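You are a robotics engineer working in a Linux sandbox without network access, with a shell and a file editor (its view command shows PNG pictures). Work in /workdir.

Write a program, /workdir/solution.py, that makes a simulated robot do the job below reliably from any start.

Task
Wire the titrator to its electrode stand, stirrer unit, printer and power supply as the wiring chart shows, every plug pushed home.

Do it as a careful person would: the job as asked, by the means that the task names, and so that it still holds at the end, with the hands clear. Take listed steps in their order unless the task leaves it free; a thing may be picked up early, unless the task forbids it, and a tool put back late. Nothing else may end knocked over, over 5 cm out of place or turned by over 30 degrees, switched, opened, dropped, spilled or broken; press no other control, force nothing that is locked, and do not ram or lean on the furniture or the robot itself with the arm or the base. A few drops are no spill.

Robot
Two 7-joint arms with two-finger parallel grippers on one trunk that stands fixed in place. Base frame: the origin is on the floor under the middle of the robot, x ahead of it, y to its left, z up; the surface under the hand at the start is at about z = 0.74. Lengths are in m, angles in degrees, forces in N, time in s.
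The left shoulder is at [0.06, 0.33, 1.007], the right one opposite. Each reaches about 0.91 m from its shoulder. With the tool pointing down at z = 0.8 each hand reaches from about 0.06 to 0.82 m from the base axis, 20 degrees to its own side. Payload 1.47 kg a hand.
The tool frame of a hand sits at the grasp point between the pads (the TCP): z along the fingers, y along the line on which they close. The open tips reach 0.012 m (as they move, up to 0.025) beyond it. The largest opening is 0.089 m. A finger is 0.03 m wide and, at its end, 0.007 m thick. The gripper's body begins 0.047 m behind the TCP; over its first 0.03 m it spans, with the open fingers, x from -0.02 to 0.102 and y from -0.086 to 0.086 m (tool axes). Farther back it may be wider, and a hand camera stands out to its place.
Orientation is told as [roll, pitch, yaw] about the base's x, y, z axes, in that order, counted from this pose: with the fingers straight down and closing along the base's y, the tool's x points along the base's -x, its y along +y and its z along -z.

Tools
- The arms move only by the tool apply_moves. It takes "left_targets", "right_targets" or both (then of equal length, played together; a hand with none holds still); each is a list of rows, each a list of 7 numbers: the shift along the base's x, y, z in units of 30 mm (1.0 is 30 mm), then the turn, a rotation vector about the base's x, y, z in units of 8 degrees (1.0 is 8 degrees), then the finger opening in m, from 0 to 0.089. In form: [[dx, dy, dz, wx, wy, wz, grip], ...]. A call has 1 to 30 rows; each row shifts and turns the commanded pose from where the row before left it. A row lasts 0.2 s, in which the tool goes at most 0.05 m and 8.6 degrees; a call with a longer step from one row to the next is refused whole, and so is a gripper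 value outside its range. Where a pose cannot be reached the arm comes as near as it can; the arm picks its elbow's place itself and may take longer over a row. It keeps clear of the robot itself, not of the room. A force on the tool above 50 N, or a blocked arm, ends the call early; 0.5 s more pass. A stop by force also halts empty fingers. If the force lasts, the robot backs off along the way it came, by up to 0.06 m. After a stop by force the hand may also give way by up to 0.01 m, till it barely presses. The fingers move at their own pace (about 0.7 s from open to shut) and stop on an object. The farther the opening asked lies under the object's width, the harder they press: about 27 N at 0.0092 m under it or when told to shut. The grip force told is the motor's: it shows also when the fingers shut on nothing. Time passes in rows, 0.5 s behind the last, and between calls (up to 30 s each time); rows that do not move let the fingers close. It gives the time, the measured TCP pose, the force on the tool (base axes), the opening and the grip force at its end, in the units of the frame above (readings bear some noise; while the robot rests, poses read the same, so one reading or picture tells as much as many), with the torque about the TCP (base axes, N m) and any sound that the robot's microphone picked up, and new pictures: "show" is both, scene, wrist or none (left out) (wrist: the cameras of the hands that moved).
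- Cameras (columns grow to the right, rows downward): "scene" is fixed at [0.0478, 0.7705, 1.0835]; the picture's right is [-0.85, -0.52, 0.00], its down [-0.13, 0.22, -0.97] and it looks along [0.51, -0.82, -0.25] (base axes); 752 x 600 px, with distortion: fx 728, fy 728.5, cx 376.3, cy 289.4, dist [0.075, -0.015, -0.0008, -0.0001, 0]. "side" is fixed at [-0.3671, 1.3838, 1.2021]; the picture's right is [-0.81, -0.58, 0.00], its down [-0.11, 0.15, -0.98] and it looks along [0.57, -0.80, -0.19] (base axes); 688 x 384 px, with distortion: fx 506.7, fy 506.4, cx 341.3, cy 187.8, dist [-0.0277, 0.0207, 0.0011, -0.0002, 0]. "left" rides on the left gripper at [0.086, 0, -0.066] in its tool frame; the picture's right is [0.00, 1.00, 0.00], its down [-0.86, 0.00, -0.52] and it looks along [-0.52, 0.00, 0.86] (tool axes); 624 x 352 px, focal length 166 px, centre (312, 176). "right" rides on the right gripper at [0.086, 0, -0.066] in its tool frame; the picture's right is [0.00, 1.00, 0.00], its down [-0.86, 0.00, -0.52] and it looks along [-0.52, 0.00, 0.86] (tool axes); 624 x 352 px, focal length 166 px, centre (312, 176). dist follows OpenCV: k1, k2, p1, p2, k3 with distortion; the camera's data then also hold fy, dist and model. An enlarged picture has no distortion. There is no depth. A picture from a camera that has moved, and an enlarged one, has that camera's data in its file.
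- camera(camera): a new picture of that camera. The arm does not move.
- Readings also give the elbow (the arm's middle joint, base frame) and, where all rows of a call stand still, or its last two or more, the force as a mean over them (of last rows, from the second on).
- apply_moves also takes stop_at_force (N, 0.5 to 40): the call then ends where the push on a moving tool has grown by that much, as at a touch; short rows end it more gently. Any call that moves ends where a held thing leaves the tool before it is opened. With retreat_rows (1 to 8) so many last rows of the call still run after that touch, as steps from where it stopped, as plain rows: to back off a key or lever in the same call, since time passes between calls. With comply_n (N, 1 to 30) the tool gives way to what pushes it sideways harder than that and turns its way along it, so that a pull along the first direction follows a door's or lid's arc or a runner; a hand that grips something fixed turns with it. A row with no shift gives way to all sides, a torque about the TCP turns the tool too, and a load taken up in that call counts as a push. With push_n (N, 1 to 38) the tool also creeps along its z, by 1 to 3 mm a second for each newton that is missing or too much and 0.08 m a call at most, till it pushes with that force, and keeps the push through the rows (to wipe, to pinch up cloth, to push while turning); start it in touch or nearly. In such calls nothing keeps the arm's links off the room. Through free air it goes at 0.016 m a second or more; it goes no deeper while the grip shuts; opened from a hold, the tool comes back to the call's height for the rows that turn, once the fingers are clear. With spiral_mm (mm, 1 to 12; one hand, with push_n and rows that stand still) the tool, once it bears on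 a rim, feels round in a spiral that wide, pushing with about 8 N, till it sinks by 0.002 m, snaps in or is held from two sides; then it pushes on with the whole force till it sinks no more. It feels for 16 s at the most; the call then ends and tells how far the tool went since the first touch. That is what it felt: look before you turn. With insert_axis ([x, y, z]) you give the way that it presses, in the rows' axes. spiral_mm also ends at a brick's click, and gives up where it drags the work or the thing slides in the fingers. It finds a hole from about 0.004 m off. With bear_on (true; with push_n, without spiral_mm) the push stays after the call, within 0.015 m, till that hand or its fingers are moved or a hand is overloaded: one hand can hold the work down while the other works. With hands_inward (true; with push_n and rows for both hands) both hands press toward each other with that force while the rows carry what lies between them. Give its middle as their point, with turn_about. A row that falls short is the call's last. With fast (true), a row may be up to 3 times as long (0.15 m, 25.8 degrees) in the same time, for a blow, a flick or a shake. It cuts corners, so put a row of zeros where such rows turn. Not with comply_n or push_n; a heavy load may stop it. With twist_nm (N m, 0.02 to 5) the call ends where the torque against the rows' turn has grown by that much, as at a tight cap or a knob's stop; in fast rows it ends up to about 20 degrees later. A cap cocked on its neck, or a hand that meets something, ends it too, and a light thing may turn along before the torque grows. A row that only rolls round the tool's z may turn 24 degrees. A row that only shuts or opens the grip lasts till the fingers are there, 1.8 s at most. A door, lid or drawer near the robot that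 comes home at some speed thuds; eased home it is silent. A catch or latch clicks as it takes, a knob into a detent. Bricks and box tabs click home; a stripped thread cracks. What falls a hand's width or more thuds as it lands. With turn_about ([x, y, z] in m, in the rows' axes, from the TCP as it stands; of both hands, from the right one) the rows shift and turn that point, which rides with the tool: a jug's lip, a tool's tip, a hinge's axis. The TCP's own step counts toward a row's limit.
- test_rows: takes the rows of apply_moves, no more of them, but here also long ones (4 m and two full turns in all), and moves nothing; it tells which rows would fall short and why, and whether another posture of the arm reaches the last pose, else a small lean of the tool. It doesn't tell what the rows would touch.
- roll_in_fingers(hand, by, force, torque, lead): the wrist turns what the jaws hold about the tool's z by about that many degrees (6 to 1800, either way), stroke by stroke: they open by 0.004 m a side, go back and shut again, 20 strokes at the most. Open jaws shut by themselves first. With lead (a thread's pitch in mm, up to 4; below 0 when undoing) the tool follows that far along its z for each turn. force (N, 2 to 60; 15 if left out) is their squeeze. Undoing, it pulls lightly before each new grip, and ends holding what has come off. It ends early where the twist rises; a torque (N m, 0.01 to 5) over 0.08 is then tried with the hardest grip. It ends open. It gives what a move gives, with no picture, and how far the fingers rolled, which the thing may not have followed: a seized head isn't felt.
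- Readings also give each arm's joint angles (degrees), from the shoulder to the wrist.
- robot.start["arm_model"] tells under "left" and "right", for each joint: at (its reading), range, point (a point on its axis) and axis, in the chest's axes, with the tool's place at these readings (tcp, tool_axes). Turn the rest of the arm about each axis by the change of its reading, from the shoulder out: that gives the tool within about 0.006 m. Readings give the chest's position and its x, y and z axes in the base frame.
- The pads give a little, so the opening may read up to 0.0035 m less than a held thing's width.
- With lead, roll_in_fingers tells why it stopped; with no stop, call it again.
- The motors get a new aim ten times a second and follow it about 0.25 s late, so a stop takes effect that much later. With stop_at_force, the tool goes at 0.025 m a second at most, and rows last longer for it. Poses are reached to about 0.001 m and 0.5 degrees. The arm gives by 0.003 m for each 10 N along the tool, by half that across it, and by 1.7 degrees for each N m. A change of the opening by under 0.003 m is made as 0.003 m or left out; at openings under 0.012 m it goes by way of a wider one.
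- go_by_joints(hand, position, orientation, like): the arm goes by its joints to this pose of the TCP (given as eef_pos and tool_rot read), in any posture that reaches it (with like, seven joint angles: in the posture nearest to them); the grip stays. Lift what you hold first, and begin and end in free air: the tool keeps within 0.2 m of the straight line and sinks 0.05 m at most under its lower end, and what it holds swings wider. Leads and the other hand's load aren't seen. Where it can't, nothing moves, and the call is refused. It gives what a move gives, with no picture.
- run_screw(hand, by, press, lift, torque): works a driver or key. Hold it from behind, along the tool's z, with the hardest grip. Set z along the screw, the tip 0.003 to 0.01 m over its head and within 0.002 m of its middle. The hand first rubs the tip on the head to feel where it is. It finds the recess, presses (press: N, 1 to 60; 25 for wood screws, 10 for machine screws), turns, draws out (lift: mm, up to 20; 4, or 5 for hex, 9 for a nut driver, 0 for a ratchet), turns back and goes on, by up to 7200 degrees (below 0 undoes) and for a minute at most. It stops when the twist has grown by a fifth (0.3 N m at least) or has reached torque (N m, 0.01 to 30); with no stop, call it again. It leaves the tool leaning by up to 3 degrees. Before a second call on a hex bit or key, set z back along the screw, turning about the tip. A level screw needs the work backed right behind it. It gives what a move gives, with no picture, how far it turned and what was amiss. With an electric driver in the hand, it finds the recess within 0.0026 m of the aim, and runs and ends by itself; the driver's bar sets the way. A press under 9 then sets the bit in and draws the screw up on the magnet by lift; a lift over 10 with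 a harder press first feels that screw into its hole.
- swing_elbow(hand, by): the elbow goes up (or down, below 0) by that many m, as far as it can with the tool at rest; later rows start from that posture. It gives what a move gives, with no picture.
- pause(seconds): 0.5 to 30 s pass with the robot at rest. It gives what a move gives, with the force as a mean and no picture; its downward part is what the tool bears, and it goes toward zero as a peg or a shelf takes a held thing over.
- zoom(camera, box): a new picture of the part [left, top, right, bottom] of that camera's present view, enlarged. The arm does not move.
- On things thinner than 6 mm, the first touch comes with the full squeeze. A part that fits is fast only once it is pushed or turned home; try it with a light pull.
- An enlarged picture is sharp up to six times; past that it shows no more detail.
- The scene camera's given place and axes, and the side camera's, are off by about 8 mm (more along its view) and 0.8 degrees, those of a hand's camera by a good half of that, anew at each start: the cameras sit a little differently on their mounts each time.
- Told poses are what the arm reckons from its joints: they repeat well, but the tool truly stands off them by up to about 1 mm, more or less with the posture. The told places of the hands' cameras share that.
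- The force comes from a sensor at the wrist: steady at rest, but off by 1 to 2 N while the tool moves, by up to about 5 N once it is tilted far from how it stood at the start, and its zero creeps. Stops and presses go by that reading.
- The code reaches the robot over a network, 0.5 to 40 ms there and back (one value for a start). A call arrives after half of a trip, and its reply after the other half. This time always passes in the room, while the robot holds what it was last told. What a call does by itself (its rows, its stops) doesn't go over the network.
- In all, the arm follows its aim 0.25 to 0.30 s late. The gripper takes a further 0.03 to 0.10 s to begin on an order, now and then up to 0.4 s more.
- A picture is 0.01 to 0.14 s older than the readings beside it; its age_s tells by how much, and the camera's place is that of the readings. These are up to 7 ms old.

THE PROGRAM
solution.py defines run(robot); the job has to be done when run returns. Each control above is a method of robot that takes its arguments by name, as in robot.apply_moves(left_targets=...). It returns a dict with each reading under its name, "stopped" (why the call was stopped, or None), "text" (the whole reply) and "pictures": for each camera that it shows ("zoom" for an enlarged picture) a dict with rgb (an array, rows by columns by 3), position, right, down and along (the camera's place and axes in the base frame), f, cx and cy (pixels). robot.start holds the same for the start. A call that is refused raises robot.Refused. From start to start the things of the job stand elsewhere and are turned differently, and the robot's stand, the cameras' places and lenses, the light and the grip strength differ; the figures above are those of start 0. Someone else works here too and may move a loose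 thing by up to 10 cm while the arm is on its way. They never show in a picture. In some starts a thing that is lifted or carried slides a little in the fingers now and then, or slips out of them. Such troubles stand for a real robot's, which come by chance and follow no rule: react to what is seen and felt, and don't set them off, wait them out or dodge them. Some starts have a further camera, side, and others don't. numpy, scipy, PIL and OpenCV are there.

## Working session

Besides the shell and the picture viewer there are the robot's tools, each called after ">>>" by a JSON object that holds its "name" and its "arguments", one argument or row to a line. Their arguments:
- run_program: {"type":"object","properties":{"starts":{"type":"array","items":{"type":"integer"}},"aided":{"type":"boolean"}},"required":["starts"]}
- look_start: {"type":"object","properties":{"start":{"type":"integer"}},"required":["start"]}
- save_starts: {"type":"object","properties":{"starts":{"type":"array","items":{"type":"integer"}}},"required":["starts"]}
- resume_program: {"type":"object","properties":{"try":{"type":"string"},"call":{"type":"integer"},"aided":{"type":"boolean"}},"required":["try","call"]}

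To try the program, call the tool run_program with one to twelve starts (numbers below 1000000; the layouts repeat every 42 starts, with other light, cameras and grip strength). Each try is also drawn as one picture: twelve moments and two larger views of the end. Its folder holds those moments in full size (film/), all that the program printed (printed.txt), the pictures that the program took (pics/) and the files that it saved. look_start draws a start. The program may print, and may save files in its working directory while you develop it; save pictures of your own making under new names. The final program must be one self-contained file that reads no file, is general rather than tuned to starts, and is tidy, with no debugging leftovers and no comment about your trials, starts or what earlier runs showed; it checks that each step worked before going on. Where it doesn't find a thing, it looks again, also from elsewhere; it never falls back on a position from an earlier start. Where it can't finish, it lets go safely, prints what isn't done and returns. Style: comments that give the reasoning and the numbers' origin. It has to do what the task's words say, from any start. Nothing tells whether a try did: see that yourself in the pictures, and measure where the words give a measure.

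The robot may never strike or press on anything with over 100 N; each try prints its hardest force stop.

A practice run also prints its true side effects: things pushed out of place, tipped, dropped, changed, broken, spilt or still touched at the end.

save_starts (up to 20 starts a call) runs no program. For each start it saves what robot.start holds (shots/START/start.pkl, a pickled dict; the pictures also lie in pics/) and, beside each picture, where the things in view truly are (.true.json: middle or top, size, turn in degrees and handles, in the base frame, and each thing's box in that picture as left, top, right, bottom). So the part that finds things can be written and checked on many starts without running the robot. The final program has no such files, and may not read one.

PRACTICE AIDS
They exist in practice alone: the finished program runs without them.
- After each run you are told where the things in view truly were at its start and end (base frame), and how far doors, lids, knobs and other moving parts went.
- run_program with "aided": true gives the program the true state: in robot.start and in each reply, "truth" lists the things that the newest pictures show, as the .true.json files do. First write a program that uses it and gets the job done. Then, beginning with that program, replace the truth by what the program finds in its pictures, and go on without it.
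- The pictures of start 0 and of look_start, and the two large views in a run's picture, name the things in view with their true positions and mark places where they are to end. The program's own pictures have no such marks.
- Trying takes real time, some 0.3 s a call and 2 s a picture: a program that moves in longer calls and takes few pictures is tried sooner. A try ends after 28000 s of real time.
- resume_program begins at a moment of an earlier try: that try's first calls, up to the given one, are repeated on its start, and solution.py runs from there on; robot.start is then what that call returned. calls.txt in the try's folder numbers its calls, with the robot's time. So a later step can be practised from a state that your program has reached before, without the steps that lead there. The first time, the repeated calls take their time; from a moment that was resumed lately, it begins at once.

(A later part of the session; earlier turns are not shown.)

```bash
cd /workdir && ls && cat build.sh && wc -l dev/p1_vision.py dev/p2_hand.py dev/p3_job.py dev/devlog.py
```

```text
build.sh
dev
mont.py
pics
runs
shots
show.py
solution.py
start0
tab.py
v
#!/bin/bash
# build.sh dev | final
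cd /workdir
if [ "$1" = final ]; then cat dev/p1_vision.py dev/p2_hand.py dev/p3_job.py | grep -v '^ *dbg(' > solution.py
else cat dev/p1_vision.py dev/p2_hand.py dev/p3_job.py dev/devlog.py > solution.py; fi
python3 -c "import solution" && wc -l solution.py
  731 dev/p1_vision.py
  138 dev/p2_hand.py
  595 dev/p3_job.py
   32 dev/devlog.py
 1496 total
```

```bash
cd /workdir && cat dev/p1_vision.py
```

```text
"""Wire the titrator to its electrode stand, stirrer unit, printer and power supply."""
import itertools
from collections import Counter, namedtuple
from functools import lru_cache

import cv2
import numpy as np
from scipy.ndimage import gaussian_filter1d
from scipy.spatial.transform import Rotation

MM = 0.001
UP = np.array([0.0, 0.0, 1.0])
BENCH = 0.74

# ---------------------------------------------------------------- the equipment
# Sizes are in mm, measured in enlarged pictures of the things themselves.

# The wiring chart: each lead's unit, and its port on the titrator.
CHART = {
    "red": ("electrode stand", "PH"),
    "yellow": ("stirrer unit", "STIRRER"),
    "blue": ("printer", "PRINTER"),
    "black": ("power supply", "POWER"),
}

# A port has the colour of the plugs that fit it, and its name printed above it
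# (letters so wide and high). A unit's name is printed below its ports.
Port = namedtuple("Port", "name fits letters")
Unit = namedtuple("Unit", "width height letters ports")
UNITS = {
    "electrode stand": Unit(90, 70, (67, 5), [Port("SIGNAL", "red", (28, 5.4))]),
    "stirrer unit": Unit(110, 78, (85, 8.3), [Port("CONTROL", "yellow", (30, 4.4))]),
    "titrator": Unit(240, 100, (82, 10.5), [
        Port("PH", "red", (13.5, 6.7)), Port("TEMP", "red", (28.5, 6.7)),
        Port("STIRRER", "yellow", (31, 4.4)), Port("PC", "blue", (14, 6.7)),
        Port("PRINTER", "blue", (31.5, 4.6)), Port("POWER", "black", (31, 5.5))]),
    "printer": Unit(110, 95, (71, 11), [Port("DATA", "blue", (26, 6.9))]),
    "power supply": Unit(90, 78, (68, 6.1), [Port("OUTPUT", "black", (29, 4.8))]),
}
UNIT_DEPTH = 140
PORT_HEIGHT = 46
PORT_PITCH = 36.7

# A plug's metal tip: its length, then its half width and half height or its
# radius; the same for its hole, which is some 0.5 mm wider all round.
Tip = namedtuple("Tip", "length section hole")
TIPS = {
    "red": Tip(12, (1.75,), (2.1,)),
    "yellow": Tip(11, (5.85, 4.0), (6.37, 4.42)),
    "blue": Tip(7, (6.0, 2.25), (6.5, 2.76)),
    "black": Tip(8, (2.75,), (3.16,)),
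}
BODY = np.array([15.0, 8.0, 6.5])  # half length, width and height of any plug's body
BODY_ROUNDING = 2.6
SLEEVE = (10.0, 4.3, 2.9)  # behind the body: length, radius at the body and at the cord
CORD_STEP = 0.01  # m between the points by which a cord is followed


# ---------------------------------------------------------------- geometry

class Pose:
    """A frame: its origin p and its axes, the columns of R."""

    def __init__(self, p=(0, 0, 0), R=np.eye(3)):
        self.p, self.R = np.array(p, float), np.array(R, float)

    def __call__(self, points):
        return np.asarray(points, float) @ self.R.T + self.p

    def __matmul__(self, other):
        return Pose(self(other.p), self.R @ other.R)

    def inverse(self):
        return Pose(-self.R.T @ self.p, self.R.T)

    def moved(self, shift=(0, 0, 0), turn=(0, 0, 0)):
        """Shifted (m) and turned (rotation vector, degrees) in its own axes."""
        return self @ Pose(shift, rotation(turn))

    def raised(self, by):
        return Pose(self.p + by * UP, self.R)

    @property
    def heading(self):
        return np.degrees(np.arctan2(self.R[1, 0], self.R[0, 0]))


def rotation(vector):
    return cv2.Rodrigues(np.radians(np.array(vector, float)))[0]


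def level(position, heading):
    return Pose(position, rotation([0, 0, heading]))


def length(vectors):
    return np.linalg.norm(vectors, axis=-1)


# The tool's axes when it points straight down. A "hand" pose is the tool's pose
# with these taken out: x ahead, y to the left, z up, as for plugs and faces.
TOOL_DOWN = Pose(R=np.diag([-1.0, 1.0, -1.0]))
# The camera on the hand (axes: right, down, along), from the robot's description.
CAMERA = TOOL_DOWN @ Pose([0.0864, 0, -0.066], [[0, -0.856, -0.517], [1, 0, 0], [0, -0.517, 0.856]])
PICTURE = np.array([624, 352])
FOCAL = 166.2


# ---------------------------------------------------------------- pictures

class View:
    """A hand camera's picture. `mount` is the camera's true pose on the hand."""

    def __init__(self, picture, mount, opening):
        axes = np.array([picture[k] for k in ("right", "down", "along")], float).T
        told = Pose(picture["position"], Rotation.from_matrix(axes).as_matrix())
        self.hand = told @ CAMERA.inverse()
        self.camera = self.hand @ mount
        self.opening = opening
        self.f = picture["f"]
        self.centre = np.array([picture["cx"], picture["cy"]]) - 0.5  # pixel middles
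        self.rgb = np.asarray(picture["rgb"], np.float32)
        self.grey = cv2.cvtColor(self.rgb, cv2.COLOR_RGB2GRAY)

    def project(self, points):
        q = (points - self.camera.p) @ self.camera.R
        return self.centre + self.f * q[..., :2] / np.maximum(q[..., 2:], MM)

    def on_plane(self, pixels, height):
        """Where the pixels' rays meet the level plane at that height."""
        q = (np.asarray(pixels, float) - self.centre) / self.f
        rays = np.concatenate([q, np.ones_like(q[..., :1])], -1) @ self.camera.R.T
        return self.camera.p + rays * (height - self.camera.p[2]) / np.minimum(rays[..., 2:], -1e-3)

    def pixels_per_mm(self, point):
        return self.f * MM / max((point - self.camera.p) @ self.camera.R[:, 2], 0.02)

    def covered_by(self, *clouds):
        """The mask of the convex things that have these corner points."""
        mask = np.zeros(self.grey.shape, np.uint8)
        for cloud in clouds:
            if np.all((cloud - self.camera.p) @ self.camera.R[:, 2] > 0.005):
                cv2.fillConvexPoly(mask, cv2.convexHull(self.project(cloud).round().astype(np.int32)), 1)
        return mask

    def own_hand(self):
        """The mask of the fingers, their links and the gripper's body."""
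        w = self.opening / MM / 2
        tip = -13.5 if w > 30 else -26
        boxes = [box_corners((-40, 20), (-90, 90), (47, 60))]
        for side in (-1, 1):
            boxes.append(box_corners((-16, 17), side * np.array([w - 2, w + 8]), (tip, tip + 45)))
            boxes.append(box_corners((-10, 17), side * np.array([w, w + 14.5]), (tip + 7, tip + 45)))
            boxes.append(np.vstack([box_corners((-19, 19), side * np.array([w + 1, w + 22]), (tip + 36, tip + 50)),
                                    box_corners((-19, 19), side * np.array([10, 70]), (55, 60))]))
        return self.covered_by(*map(self.hand, boxes))


def finger_pads(opening):
    half = opening / MM / 2
    return [box_corners((-13, 12), side * np.array([half - 1, half + 7]), (-24, 10)) for side in (-1, 1)]


def box_corners(xs, ys, zs):
    return np.array([[x, y, z] for x in xs for y in ys for z in zs]) * MM


def sample(image, pixels, outside=None):
    pixels = np.asarray(pixels, np.float32)
    border = cv2.BORDER_REPLICATE if outside is None else cv2.BORDER_CONSTANT
    return cv2.remap(image, pixels[..., 0], pixels[..., 1], cv2.INTER_LINEAR,
                     borderMode=border, borderValue=outside or 0)


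def normals_of(tangents):
    """Unit normals, outward for an outline that runs counter-clockwise in pixel numbers."""
    return np.stack([tangents[:, 1], -tangents[:, 0]], 1) / np.maximum(length(tangents), 1e-9)[:, None]


def find_edges(image, pixels, normals, reach, kind):
    """Looks `reach` pixels along each normal for the strongest edge of a kind.

    The kinds are "rise" (brighter along the normal), "step" (either way) and
    "line" (thin and dark). Gives the edges' offsets and their contrasts.
    """
    steps = np.arange(-np.ceil(reach) - 4, np.ceil(reach) + 4.1, 0.5)
    across = pixels[:, None] + steps[:, None] * normals[:, None]
    tangents = normals[:, None, ::-1] * [1, -1]
    profile = np.mean([sample(image, across + k * tangents) for k in range(-2, 3)], 0)
    # The factors turn a Gaussian derivative (sigma of 1 pixel) into about the contrast.
    if kind == "line":
        # A step curves the profile as well, but leaves its two sides unequal.
        uneven = np.abs(np.roll(profile, 5, 1) - np.roll(profile, -5, 1))
        response = 12 * gaussian_filter1d(profile, 2, order=2) - 0.6 * uneven
    else:
        response = 6 * gaussian_filter1d(profile, 2, order=1)
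        response = np.abs(response) if kind == "step" else response
    best = response[:, 8:-8].argmax(1) + 8
    before, peak, after = (response[np.arange(len(best)), best + k] for k in (-1, 0, 1))
    offsets = steps[best] + 0.25 * (before - after) / np.minimum(before - 2 * peak + after, -1e-6)
    inside = np.all((pixels > 4) & (pixels < np.array(image.shape[::-1]) - 5), 1)
    return offsets, np.where(inside & (peak >= before) & (peak >= after), peak, 0)


# Model points with their places and normals in the picture, how far off the
# picture's edge lies along the normal, and whether there is one.
Edges = namedtuple("Edges", "points pixels normals offsets found")


def match_edges(image, points, pixels, normals, reach, kind, least):
    if len(points) == 0:
        return Edges(points, pixels, normals, np.zeros(0), np.zeros(0, bool))
    offsets, contrast = find_edges(image, pixels, normals, reach, kind)
    return Edges(points, pixels, normals, np.where(contrast > least, offsets, 0), contrast > least)


def joined(parts):
    return Edges(*(np.concatenate(column) for column in zip(*parts)))


def fit_edges(project, match, spread, reaches, start=None):
    """Fits a model's parameters to a picture's edges, looking ever less far for them.

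    project(x, points) gives pixels, match(x, reach) gives Edges; `spread` is how
    far each parameter is expected to be off zero. Gives the parameters and the
    share of the model's points that have an edge within a pixel of them.
    """
    spread = np.array(spread, float)
    x = np.zeros(len(spread)) if start is None else np.array(start, float)
    for reach in reaches:
        edges = match(x, reach)
        if edges.found.sum() < 6:
            return x, 0.0
        points, pixels, normals, offsets = (column[edges.found] for column in edges[:4])
        target = pixels + normals * offsets[:, None]

        def misfit(y):
            return ((project(y, points) - target) * normals).sum(1)

        here = misfit(x)
        slopes = np.stack([(misfit(x + 0.01 * step) - here) / 0.01 for step in np.diag(spread)], 1)
        for scale in np.geomspace(max(reach / 2, 0.6), 0.6, 6):
            # Neighbouring points share their errors, so each counts as good to 1 pixel.
            error = misfit(x)
            weighted = slopes.T / (1 + (error / scale) ** 2)
            x = x - spread * np.linalg.solve(weighted @ slopes + np.eye(len(x)), weighted @ error + x / spread)
    return x, np.sum(np.abs(misfit(x)) < 1) / len(edges.found)


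def along_lines(lines):
    """Points (m) on lines given as (from, to, number of points) in mm, and their directions."""
    points = np.vstack([np.linspace(a, b, n) for a, b, n in lines]) * MM
    directions = np.vstack([np.tile(np.subtract(b, a) / length(np.subtract(b, a)), (n, 1)) for a, b, n in lines])
    return points, directions


def projected(view, pose, points, directions):
    pixels = view.project(pose(points))
    return pixels, normals_of(view.project(pose(points + 0.1 * MM * directions)) - pixels)


# ---------------------------------------------------------------- the camera's mount

def finger_outline(opening):
    """The straight pieces of the fingers' outline as the camera sees it, in the hand's frame.

    They hold for the widest opening and for one of 30 mm. The figures were
    fitted to pictures whose cameras were calibrated on the units' faces.
    """
    wide = opening > 0.06
    w, z = (opening / MM / 2 - 1.1, -11.7) if wide else (opening / MM / 2, -23.9)
    lines = [((-13.8, w + 6.2, z + 13), (-13.8, w + 6.2, z + 6), 6),  # back of the finger
             ((-13.2, w + 5.3, z + 1.8), (-13.2, w + 2.8, z + 1.8), 4),  # its end
             ((-9, w - 0.44, z + 1.3), (9, w - 0.44, z + 1.3), 10),  # lower edge of the pad
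             ((15.6, w - 0.44, z + 7), (15.6, w - 0.44, z + 25), 12)]  # its far edge
    if not wide:
        lines += [((-8, w + 10.8, z + 8.9), (-8, w + 8, z + 8.9), 4),  # the rib outside
                  ((-6.2, w + 12.87, z + 22), (-6.2, w + 12.87, z + 13), 6)]
    points, directions = along_lines(lines)
    return np.vstack([points, points * [1, -1, 1]]), np.vstack([-directions, directions * [1, -1, 1]])


def calibrate(views):
    """The camera's true pose on the hand, from pictures of the fingers, and how well it fits."""
    outlines = [finger_outline(view.opening) for view in views]
    # The camera may sit 10 mm and more off its told place: try all shifts first.
    shifts = np.stack(np.meshgrid(*[np.arange(-24, 25, 1.5) * MM] * 3), -1).reshape(-1, 3)
    score = 0
    for view, (points, directions) in zip(views, outlines):
        normals = projected(view, view.hand, points, directions)[1] * 1.2 * view.pixels_per_mm(view.hand.p)
        pixels = view.project(view.hand(points) - (shifts @ view.camera.R.T)[:, None])
        image = cv2.GaussianBlur(np.log(view.grey + 10), (0, 0), 1.5)
        score = score + np.concatenate([  # in two halves: cv2.remap takes 32767 rows at most
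            np.clip(sample(image, half + normals) - sample(image, half - normals), -0.6, 0.6).mean(1)
            for half in np.array_split(pixels, 2)])

    def seen_from(x, view):
        return view.camera @ CAMERA.moved(x[:3], x[3:]).inverse()

    def project(x, tagged):
        return np.vstack([view.project(seen_from(x, view)(tagged[tagged[:, 3] == i, :3]))
                          for i, view in enumerate(views)])

    def match(x, reach):
        return joined([
            match_edges(view.grey, np.c_[points, np.full(len(points), i)],
                        *projected(view, seen_from(x, view), points, directions), reach, "rise", 12)
            for i, (view, (points, directions)) in enumerate(zip(views, outlines))])

    x, quality = fit_edges(project, match, [6 * MM] * 3 + [0.5] * 3, (8, 5, 3, 2),
                           start=[*shifts[score.argmax()], 0, 0, 0])
    return CAMERA.moved(x[:3], x[3:]), quality


# ---------------------------------------------------------------- the units' faces
# A face's pose lies in the middle of its row of ports, with x into the unit.

def port_offsets(name):
    """How far left of the face's middle each port lies (mm)."""
    count = len(UNITS[name].ports)
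    return ((count - 1) / 2 - np.arange(count)) * PORT_PITCH


def port_pose(name, face, index):
    return face.moved([0, port_offsets(name)[index] * MM, 0])


def label_frame(name):
    """The thin frame printed round the ports: half width, lower and upper side (mm)."""
    return (0.45 * UNITS[name].width - 2.8, *((-12.83, 19.9) if name == "titrator" else (-13.87, 17.98)))


FACE_CELL = 1.25  # mm in a pixel of a face's drawing
FACE_ROWS = np.arange(24, -35, -FACE_CELL)  # its rows' heights above the ports


def face_drawing(name):
    """The ink on a face: its lettering and holes, as seen from the front."""
< truncated lines 339-448 >
...ity.

    The guess may be `off_mm` wrong; `hidden` lists the corner points of things in the
    way. A `known` face was fitted just before, in a picture that showed more of it.
    """
    frame = along_lines(rectangle(0, *label_frame(name), 2.5))
    holes = hole_outlines(name)
    blocked = in_the_way(view, guess.p) | view.covered_by(*hidden)
    blocked = cv2.dilate(blocked, np.ones((5, 5))).astype(np.float32)
    blocked[[0, -1]] = blocked[:, [0, -1]] = 1
    image = np.log(view.grey + 10)
    upright = level([*guess.p[:2], BENCH + PORT_HEIGHT * MM], guess.heading)

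    def project(x, points):
        return view.project(upright.moved(x[:3], x[3:])(points))

    def match(x, reach):
        parts = []
        for (points, directions), kind, least in ((frame, "line", 0.025), (holes, "rise", 0.25)):
            pixels, normals = projected(view, upright.moved(x[:3], x[3:]), points, directions)
            free = sample(blocked, pixels[None])[0] < 0.1
            parts.append(match_edges(image, points[free], pixels[free], normals[free], reach, kind, least))
        return joined(parts)

    # The unit stands level on the bench: only the arm's own errors tilt or lift it.
    spread = [1 * MM, 3 * MM, 0.7 * MM, 0.2, 0.2, 0.5] if known else [0.01, 0.01, 1.5 * MM, 0.25, 0.25, 5]
    reaches = np.geomspace(max(off_mm * view.pixels_per_mm(guess.p), 2), 2, 4)
    x, quality = fit_edges(project, match, spread, reaches, start=[0, 0, guess.p[2] - upright.p[2], 0, 0, 0])
    return upright.moved(x[:3], x[3:]), quality


# ---------------------------------------------------------------- the plugs
# A plug's pose lies in the middle of its body, with x toward the tip.

def ring(x, radius):
    angles = np.arange(24) * np.pi / 12
    return np.c_[np.full(24, x), radius * np.cos(angles), radius * np.sin(angles)] * MM


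def plug_parts(colour):
    """Points whose convex hulls are a plug's body, sleeve and tip."""
    ball = np.vstack([ring(np.sin(a), np.cos(a)) for a in np.radians(np.arange(-90, 91, 30))])
    inner = BODY - BODY_ROUNDING
    body = BODY_ROUNDING * ball + np.where(ball < 0, -inner, inner) * MM
    body = np.vstack([body * signs for signs in ([1, 1, 1], [-1, -1, -1])])
    sleeve = np.vstack([ring(-BODY[0], SLEEVE[1]), ring(-BODY[0] - SLEEVE[0], SLEEVE[2])])
    tip = TIPS[colour]
    end = BODY[0] + tip.length
    if len(tip.section) == 2:
        metal = box_corners((BODY[0], end), tip.section[0] * np.array([-1, 1]), tip.section[1] * np.array([-1, 1]))
    else:
        radius = tip.section[0]
        metal = np.vstack([ring(BODY[0], radius), ring(end, radius)])
    return body, sleeve, metal


PARTS = {colour: plug_parts(colour) for colour in CHART}


def paint(view, colour):
    """An image that is dark on a lead of that colour and about even on all that is grey."""
    r, g, b = np.moveaxis(view.rgb, 2, 0)
    if colour == "black":
        return view.rgb.max(2)
    return {"red": (g + b) / 2 - r, "yellow": b - (r + g) / 2, "blue": (r + g) / 2 - b}[colour]


def colour_masks(view):
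    """For each lead's colour, how surely each pixel has it (0 to 1)."""
    rgb = cv2.GaussianBlur(view.rgb, (0, 0), 0.6)
    free = view.own_hand() == 0
    # Bench and housings are grey and fill most of any picture: they give the colour cast.
    grey = np.median(rgb[free][::7], 0) + 1
    r, g, b = np.moveaxis(rgb * grey.mean() / grey, 2, 0)
    bright = np.maximum(np.maximum(r, g), b)
    size = 2 * int(20 * min(view.pixels_per_mm(view.on_plane(PICTURE / 2, BENCH)), 6)) + 1  # wider than a plug
    around = cv2.morphologyEx(cv2.GaussianBlur(bright, (0, 0), 2), cv2.MORPH_CLOSE, np.ones((size, size)))

    def ramp(value, low, high):
        return np.clip((value - low) / (high - low), 0, 1)

    masks = {"red": ramp((r - np.maximum(g, b)) / (bright + 10), 0.25, 0.4),
             "yellow": ramp((np.minimum(r, g) - b) / (bright + 10), 0.2, 0.35),
             "blue": ramp((b - np.maximum(r, g)) / (bright + 10), 0.12, 0.27)}
    # The black lead has 0.25 to 0.45 of the bench's brightness around it, deep shadow 0.5 and more.
    dark = ramp(bright / np.clip(around, 1, 1.1 * grey.mean()), 0.58, 0.46)
    masks["black"] = dark * (1 - ramp(cv2.dilate(sum(masks.values()), np.ones((3, 3))), 0, 0.5))
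    return {colour: (mask * free).astype(np.float32) for colour, mask in masks.items()}


def disc(across):
    return cv2.getStructuringElement(cv2.MORPH_ELLIPSE, (int(across) | 1,) * 2)


def in_the_way(view, point):
    """The mask of the hand and the leads, before a face that lies about at that point."""
    masks, scale = colour_masks(view), view.pixels_per_mm(point)
    coloured = (masks["red"] + masks["yellow"] + masks["blue"] > 0.9).astype(np.uint8)
    # Print and holes are black too, but the strokes are thinner than a cord and the holes under 20 mm long.
    black = cv2.morphologyEx((masks["black"] > 0.5).astype(np.uint8), cv2.MORPH_OPEN, disc(max(3 * scale, 3)))
    _, labels, boxes, _ = cv2.connectedComponentsWithStats(black)
    black &= (boxes[:, 2:4].max(1) > 20 * scale)[labels]
    return cv2.dilate(cv2.morphologyEx(coloured, cv2.MORPH_OPEN, disc(3)) | black, disc(5)) | view.own_hand()


def outline_of(view, pose, cloud, spacing):
    """Evenly spaced points on a convex part's outline: in the plug's frame, as pixels, their normals."""
    pixels = view.project(pose(cloud))
    order = cv2.convexHull(pixels.astype(np.float32), returnPoints=False)[:, 0]
    order = np.append(order, order[0])
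    way = np.concatenate([[0], np.cumsum(length(np.diff(pixels[order], axis=0)))])
    at = np.linspace(0, way[-1], int(np.clip(way[-1] / spacing, 12, 200)), endpoint=False)

    def between(values, at):
        return np.stack([np.interp(at % way[-1], way, column) for column in values[order].T], 1)

    points = between(cloud, at)
    return points, view.project(pose(points)), normals_of(between(pixels, at + 1) - between(pixels, at - 1))


def fit_plug(view, colour, place, spread, off_mm, start=None):
    """Fits the pose place(x) of a plug to its outline; gives x and the fit's quality."""
    image = paint(view, colour)
    body, sleeve, metal = PARTS[colour]
    # The pads mirror a plug, and are as dark as the black one: no outline shows against them.
    fingers = view.covered_by(*map(view.hand, finger_pads(view.opening)))
    if colour == "black":
        fingers |= view.own_hand()
    # The rounded edges mirror the bench, so the colour ends this many mm inside the outline.
    sheen = 0.3 if colour == "black" else 0.12
    scale = view.pixels_per_mm(place(np.zeros(len(spread))).p)

    def project(x, points):
        return view.project(place(x)(points))

    def match(x, reach):
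        pose = place(x)
        from_behind = pose.inverse()(view.camera.p)[0] < BODY[0] * MM
        cord = np.vstack([ring(-BODY[0] - SLEEVE[0] + 0.5, SLEEVE[2] - 0.7), ring(-BODY[0] - SLEEVE[0] - 8, 4)])
        parts = []
        for cloud, others in ((body, [sleeve] if from_behind else [sleeve, metal]), (sleeve, [body, cord])):
            points, pixels, normals = outline_of(view, pose, cloud, 3)
            blocked = cv2.dilate(view.covered_by(*map(pose, others)), np.ones((5, 5))) | fingers
            free = sample(blocked.astype(np.float32), pixels[None])[0] < 0.5
            edges = match_edges(image, points[free], pixels[free], normals[free], reach, "rise", 8)
            parts.append(edges._replace(offsets=edges.offsets + sheen * scale))
        return joined(parts)

    return fit_edges(project, match, spread, np.geomspace(max(off_mm * scale, 2), 2, 5), start)


def fit_held(view, colour, hold, slack):
    """Refines a plug's pose in the hand; it may have slid by `slack` (m ahead, m up, degrees of pitch).

    Its apparent width is left free, as shade between the fingers narrows it.
    """
    roll = rotation([90 if view.opening < (BODY[1] + BODY[2]) * MM else 0, 0, 0])  # held on its side

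    def place(x):
        return view.hand @ hold.moved(x[:3], x[3:6]) @ Pose(R=np.diag([1, 1 + x[6], 1]) @ roll)

    spread = [slack[0], 0.7 * MM, slack[1], 0.3, slack[2], 0.5, 0.05]
    x, quality = fit_plug(view, colour, place, spread, 4)
    if quality < 0.6:  # it may have slid farther than the edges were looked for
        fits = [fit_plug(view, colour, place, np.multiply(spread, [2, 1, 1, 1, 2, 1, 1]), 4, [ahead, *[0] * 6])
                for ahead in (-0.012, -0.006, 0.006, 0.012)]
        x, quality = max([(x, quality), *fits], key=lambda fit: fit[1])
    return hold.moved(x[:3], x[3:6]), quality


def fit_lying(view, colour, guess, off_mm):
    """Refines the pose of a plug that lies flat on the bench; gives it and the fit's quality."""
    x, quality = fit_plug(view, colour, lambda x: guess.moved(x[:3], [0, 0, x[3]]), [0.005, 0.005, 0.3 * MM, 8], off_mm)
    return level(guess([x[0], x[1], 0]), guess.heading + x[3]), quality


def fit_seated(view, colour, seat):
    """How far a plug stands out of its seat (m), and the fit's quality."""
    spread = [0.02, 0.7 * MM, 0.5 * MM, 1, 1, 1]
    fits = [fit_plug(view, colour, lambda x: seat.moved(x[:3], x[3:]), spread, 2.5, [-out, 0, 0, 0, 0, 0])
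            for out in (0, 0.004, 0.008, 0.012)]
    x, quality = max(fits, key=lambda fit: fit[1])
    return -x[0], quality


def bench_map(view, image, corner, shape):
    """The image as seen from above, at the height of a lying plug's axis, a pixel a mm."""
    xs, ys = np.meshgrid(np.arange(shape[0]), np.arange(shape[1]), indexing="ij")
    points = np.stack([corner[0] + xs * MM, corner[1] + ys * MM, np.full(shape, BENCH + BODY[2] * MM)], -1)
    return sample(image, view.project(points), outside=0)


def match_plug(view, colour, masks, near):
    """Tries all headings of a plug that lies within 10 mm of `near`; gives the best."""
    half, slack = 50, 10
    size = 2 * (half + slack) + 1
    own = bench_map(view, masks[colour], near[:2] - (half + slack) * MM, (size, size))
    other = bench_map(view, sum(m for c, m in masks.items() if c != colour and c != "black"),
                      near[:2] - (half + slack) * MM, (size, size))
    best = (-1, None)
    for heading in range(0, 360, 10):
        pose = level(near, heading)
        shapes = np.zeros((3, 2 * half + 1, 2 * half + 1), np.uint8)
        cord = np.vstack([ring(-BODY[0] - SLEEVE[0], 3), ring(-BODY[0] - SLEEVE[0] - 8, 6)])
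        for shape, cloud in zip(shapes, (*PARTS[colour][:2], cord)):
            flat = (view.on_plane(view.project(pose(cloud)), near[2]) - near)[:, 1::-1] / MM + half
            cv2.fillConvexPoly(shape, cv2.convexHull((flat * 8).round().astype(np.int32)), 1, shift=3)
        body, sleeve = shapes[0], shapes[1] & ~shapes[0]
        rim = cv2.dilate(body | sleeve, disc(9)) & ~shapes.max(0)
        kernel = 0.75 * body / body.sum() + 0.25 * sleeve / max(sleeve.sum(), 1) - rim / rim.sum()
        # Where another lead lies, the picture says nothing for or against.
        scores = cv2.matchTemplate(own + 0.5 * np.clip(other, 0, 1 - own), kernel.astype(np.float32), cv2.TM_CCORR)
        k = np.unravel_index(scores.argmax(), scores.shape)
        if scores[k] > best[0]:
            best = (float(scores[k]), level(near + np.array([k[0] - slack, k[1] - slack, 0]) * MM, heading))
    return best


def find_plugs(view, colour, masks, corner, shape, allowed):
    """The plugs of a colour that lie in a patch of the bench, as (score, pose), best first."""
    flat = bench_map(view, masks[colour], corner, shape)
    # A cord is 4 mm thick and a plug at least 13: only plugs have points 4.5 mm inside.
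    depth = cv2.distanceTransform((flat > 0.5).astype(np.uint8), cv2.DIST_L2, 5)
    depth = cv2.GaussianBlur(np.where(depth > 25, 0, depth), (0, 0), 2)
    peaks = np.argwhere((depth == cv2.dilate(depth, np.ones((13, 13)))) & (depth > 3.5))
    peaks = sorted(peaks, key=lambda k: abs(depth[tuple(k)] - 8))
    places = [np.array([*(corner + k * MM), BENCH + BODY[2] * MM]) for k in peaks]
    tried = [match_plug(view, colour, masks, p) for p in [p for p in places if allowed(p)][:12]]
    found = []
    for score, pose in sorted(tried, key=lambda t: -t[0]):
        if all(length(pose.p - other.p) > 0.015 for _, other in found):
            found.append((score, pose))
    return found


def trace_cord(view, colour, masks, plug, steps):
    """Follows a lying plug's cord in steps of CORD_STEP, under other leads too; gives its points."""
    image = masks[colour] + 0.4 * sum(mask for other, mask in masks.items() if other != colour)
    points, heading = [plug([-(BODY[0] + SLEEVE[0]) * MM, 0, 0])], plug.heading + 180
    bends = np.arange(-40, 41, 4)
    for _ in range(steps):
        angles = np.radians(heading + bends)
        ways = np.c_[np.cos(angles), np.sin(angles), 0 * angles]
        ahead = points[-1] + ways[:, None] * np.linspace(0.3, 1.5, 9)[:, None] * CORD_STEP
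        scores = sample(image, view.project(ahead), outside=0).clip(0, 1).mean(1)
        # The cord is stiff: where it crosses itself it goes straight on.
        best = np.argmax(gaussian_filter1d(scores, 1.5) - 0.1 * (bends / 40) ** 2)
        if scores[best] < 0.25:
            break
        points.append(points[-1] + CORD_STEP * ways[best])
        heading += bends[best]
    return np.array(points)


def leads_along(view, colour, masks, cord):
    """For each point of a cord, the other leads that touch or cross it on the way to the next."""
    met = []
    for here, there in zip(cord, cord[1:]):
        across = np.cross(UP, there - here) * np.linspace(-0.3, 0.3, 7)[:, None]
        pixels = view.project(np.linspace(here, there, 10)[:, None] + across)
        # A cord that crosses squarely covers 0.4 of such a step.
        met.append({other for other, mask in masks.items()
                    if other != colour and sample(mask, pixels, outside=0).mean() > 0.12})
    return met


# What else lies round a plug: a point on the bench for each square mm of it. Cords
# can be pushed aside; what is `solid` (other plugs, loose or seated) cannot.
Clutter = namedtuple("Clutter", "all solid")


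def clutter_round(view, colour, masks, plug, cord):
    """The clutter within 0.25 m of a plug that is seen from above, without the given part of its cord."""
    xs, ys = np.meshgrid(*[np.arange(-250, 251)] * 2, indexing="ij")
    points = plug(np.stack([xs, ys, np.ones(xs.shape)], -1) * MM)
    pixels = view.project(points)
    # The dark shadow within 3 mm of the plug and its cord doesn't count either.
    own = view.covered_by(*map(plug, PARTS[colour]))
    scale = view.pixels_per_mm(plug.p)
    cv2.polylines(own, [view.project(cord).round().astype(np.int32)], False, 1, int(4 * scale))
    own = cv2.dilate(own, disc(6 * scale))
    others = sum(mask * (1 - own) if other in (colour, "black") else mask for other, mask in masks.items())
    flat = (sample(others, pixels, outside=0) > 0.5).astype(np.uint8)
    return Clutter(*(points[cv2.morphologyEx(flat, cv2.MORPH_OPEN, disc(width)) > 0] for width in (3, 11)))
```

```bash
cd /workdir && cat dev/p2_hand.py dev/devlog.py
```

```text
# ---------------------------------------------------------------- the hands

WIDE = 0.089
AJAR = 0.03  # passes a plug with 7 mm to spare on each side
NARROW = 0.023  # and with 3.5 mm: for tight places

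# The wrist's last joint has its stop where the hand points along the forearm. From this
# posture, elbow out, the hand turns a good half turn outward but only 30 to 75 degrees
# inward; with every other joint mirrored it is the other way round.
POSTURE = np.array([40, -30, -40, 125, -20, 80, -120])
MIRRORED = np.array([-1, 1, -1, 1, -1, 1, -1])


class Trouble(Exception):
    """A step did not work."""


class Hand:
    """One arm with its gripper and camera."""

    def __init__(self, robot, side):
        self.robot, self.side = robot, side
        self.outward = 1 if side == "left" else -1
        self.reply = robot.start
        self.opening = self.width
        self.mount = CAMERA
        self.parked = False
        self.turns_inward = None

    @property
    def pose(self):
        turn = Rotation.from_euler("xyz", self.reply[self.side + "_tool_rot"], degrees=True)
        return Pose(self.reply[self.side + "_eef_pos"], turn.as_matrix())

    @property
    def width(self):
        return self.reply[self.side + "_grip_width"]

    @property
    def holding(self):
        """Whether the fingers are shut on a plug (13 mm at its thinnest), not on a cord or nothing."""
        return self.opening == 0 and self.width > 0.011

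    @property
    def force(self):
        return np.array(self.reply[self.side + "_force"])

    def rows(self, targets, step, swing=8):
        """Rows along straight lines through the targets, `step` m or `swing` degrees at most each."""
        rows, here = [], self.pose
        for target in targets:
            shift = target.p - here.p
            turn = Rotation.from_matrix(target.R @ here.R.T).as_rotvec(degrees=True)
            count = int(max(length(shift) / step, length(turn) / swing)) + 1
            rows += [[*map(float, shift / count / 0.03), *map(float, turn / count / 8), self.opening]] * count
            here = target
        return rows

    def play(self, rows, **options):
        """Plays the rows; tells whether they ran to their end."""
        self.parked = False
        for first in range(0, len(rows), 30):
            self.reply = self.robot.apply_moves(**{self.side + "_targets": rows[first:first + 30]}, **options)
            if self.reply["stopped"]:
                return False
        return True

    def still(self, count):
        return [[0.0] * 6 + [self.opening]] * count

    def move(self, *targets, step=0.04, **options):
        return self.play(self.rows(targets, step), **options)

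    def reaches(self, *targets):
        rows = self.rows(targets, step=1, swing=60)
        return "would fall short" not in self.robot.test_rows(**{self.side + "_targets": rows})["text"]

    def nudge(self, shift, turn=(0, 0, 0), **options):
        """A slow step (m; rotation vector, degrees) from where the hand was last told to be."""
        count = int(length(shift) / MM - 0.01) + 1
        row = [*map(float, np.divide(shift, count * 0.03)), *map(float, np.divide(turn, count * 8)), self.opening]
        # The still rows at the end make the force reading a mean at rest.
        return self.play([row] * count + self.still(2), **options)

    def is_at(self, target, within):
        return length(self.pose.p - target.p) < within

    def heard(self, sound):
        return any(line.startswith("heard") and sound in line for line in self.reply["text"].split("\n"))

    def set_opening(self, opening):
        self.opening = opening
        self.play(self.still(1))

    def look(self, point=None, zoom=1.0):
        """A picture, enlarged about the point."""
        if point is None:
            return View(self.robot.camera(camera=self.side)["pictures"][self.side], self.mount, self.width)
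        seen = (self.pose @ self.mount).inverse()(point)
        half = np.round(PICTURE / zoom / 2)
        middle = np.round(np.clip(PICTURE / 2 + FOCAL * seen[:2] / seen[2], half, PICTURE - half))
        box = [int(value) for value in (*(middle - half), *(middle + half))]
        return View(self.robot.zoom(camera=self.side, box=box)["pictures"]["zoom"], self.mount, self.width)

    def park(self):
        """Up first, then to its own side, out of the other hand's way and view."""
        if not self.parked:
            here = self.pose
            self.move(Pose([*here.p[:2], max(here.p[2], 0.95)], here.R), level([0.33, 0.5 * self.outward, 1.08], 0))
            self.parked = True

    def wind(self, inward):
        """Takes the posture from which the hand turns far inward, or outward."""
        if self.turns_inward != inward:
            self.park()
            self.reply = self.robot.go_by_joints(hand=self.side, position=self.pose.p.tolist(), orientation=[0, 0, 0],
                                                 like=(POSTURE * (MIRRORED if inward else 1)).tolist())
            self.turns_inward = inward
            dbg(self.side, "wound", inward, np.round(self.reply[self.side + "_joint angles"]), self.reply["stopped"])

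    def calibrate(self):
        """Finds the camera's true pose from the fingers, open and ajar, before the bench."""
        best = 0
        for x, y in ((0.4, 0.2), (0.45, 0.1), (0.38, 0.35)):
            self.mount, views = CAMERA, []
            self.move(level([x, y * self.outward, 0.88], 0))
            for opening, zoom in ((WIDE, 2.5), (AJAR, 3)):
                self.set_opening(opening)
                views.append(self.look(self.pose([0, 0, -0.005]), zoom))
            mount, quality = calibrate(views)
            if quality > best:
                best, found = quality, mount
            if quality > 0.75:
                break
        self.mount = found
        dbg(self.side, "calibrated", round(best, 2), fmt(CAMERA.inverse() @ found))


# ---- development only: records every call
import pickle as _pk, time as _tm, traceback as _tb
np.set_printoptions(precision=2, suppress=True, linewidth=220)
class _Log:
    def __init__(s, robot):
        s._r = robot; s.start = robot.start; s.Refused = robot.Refused; s.log = [('start', {}, robot.start)]
    def __getattr__(s, name):
        def call(**kw):
            try: r = getattr(s._r, name)(**kw)
            except s._r.Refused as e:
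                s.log.append((name, kw, ('refused', str(e)))); raise
            s.log.append((name, kw, r)); return r
        return call
_run = run
LOG = None
def N(): return '[%d]' % (len(LOG.log) - 1)
def fmt(p): return '[%.1f %.1f %.1f|%.1f %.1f %.1f]' % (*(p.p * 1e3), *Rotation.from_matrix(p.R).as_rotvec(degrees=True))
DBG = []
def dbg(*a):
    DBG.append(' '.join([N()] + [fmt(x) if isinstance(x, Pose) else '%.2f' % x if isinstance(x, (float, np.floating)) else x.colour[:3] + '>' + x.unit[:3] if isinstance(x, Socket) else str(x) for x in a]))
def run(robot):
    global LOG
    LOG = _Log(robot); t0 = _tm.time()
    try: _run(LOG)
    except Exception: print(_tb.format_exc())
    finally:
        DBG.append('calls %d real %.0f' % (len(LOG.log), _tm.time() - t0))
        import re
        open('dbg.txt', 'w').write(re.sub(' +', ' ', '\n'.join(DBG)).replace('[ ', '[').replace(' ]', ']') + '\n')
        _pk.dump(LOG.log, open('calls.pkl', 'wb'))
```

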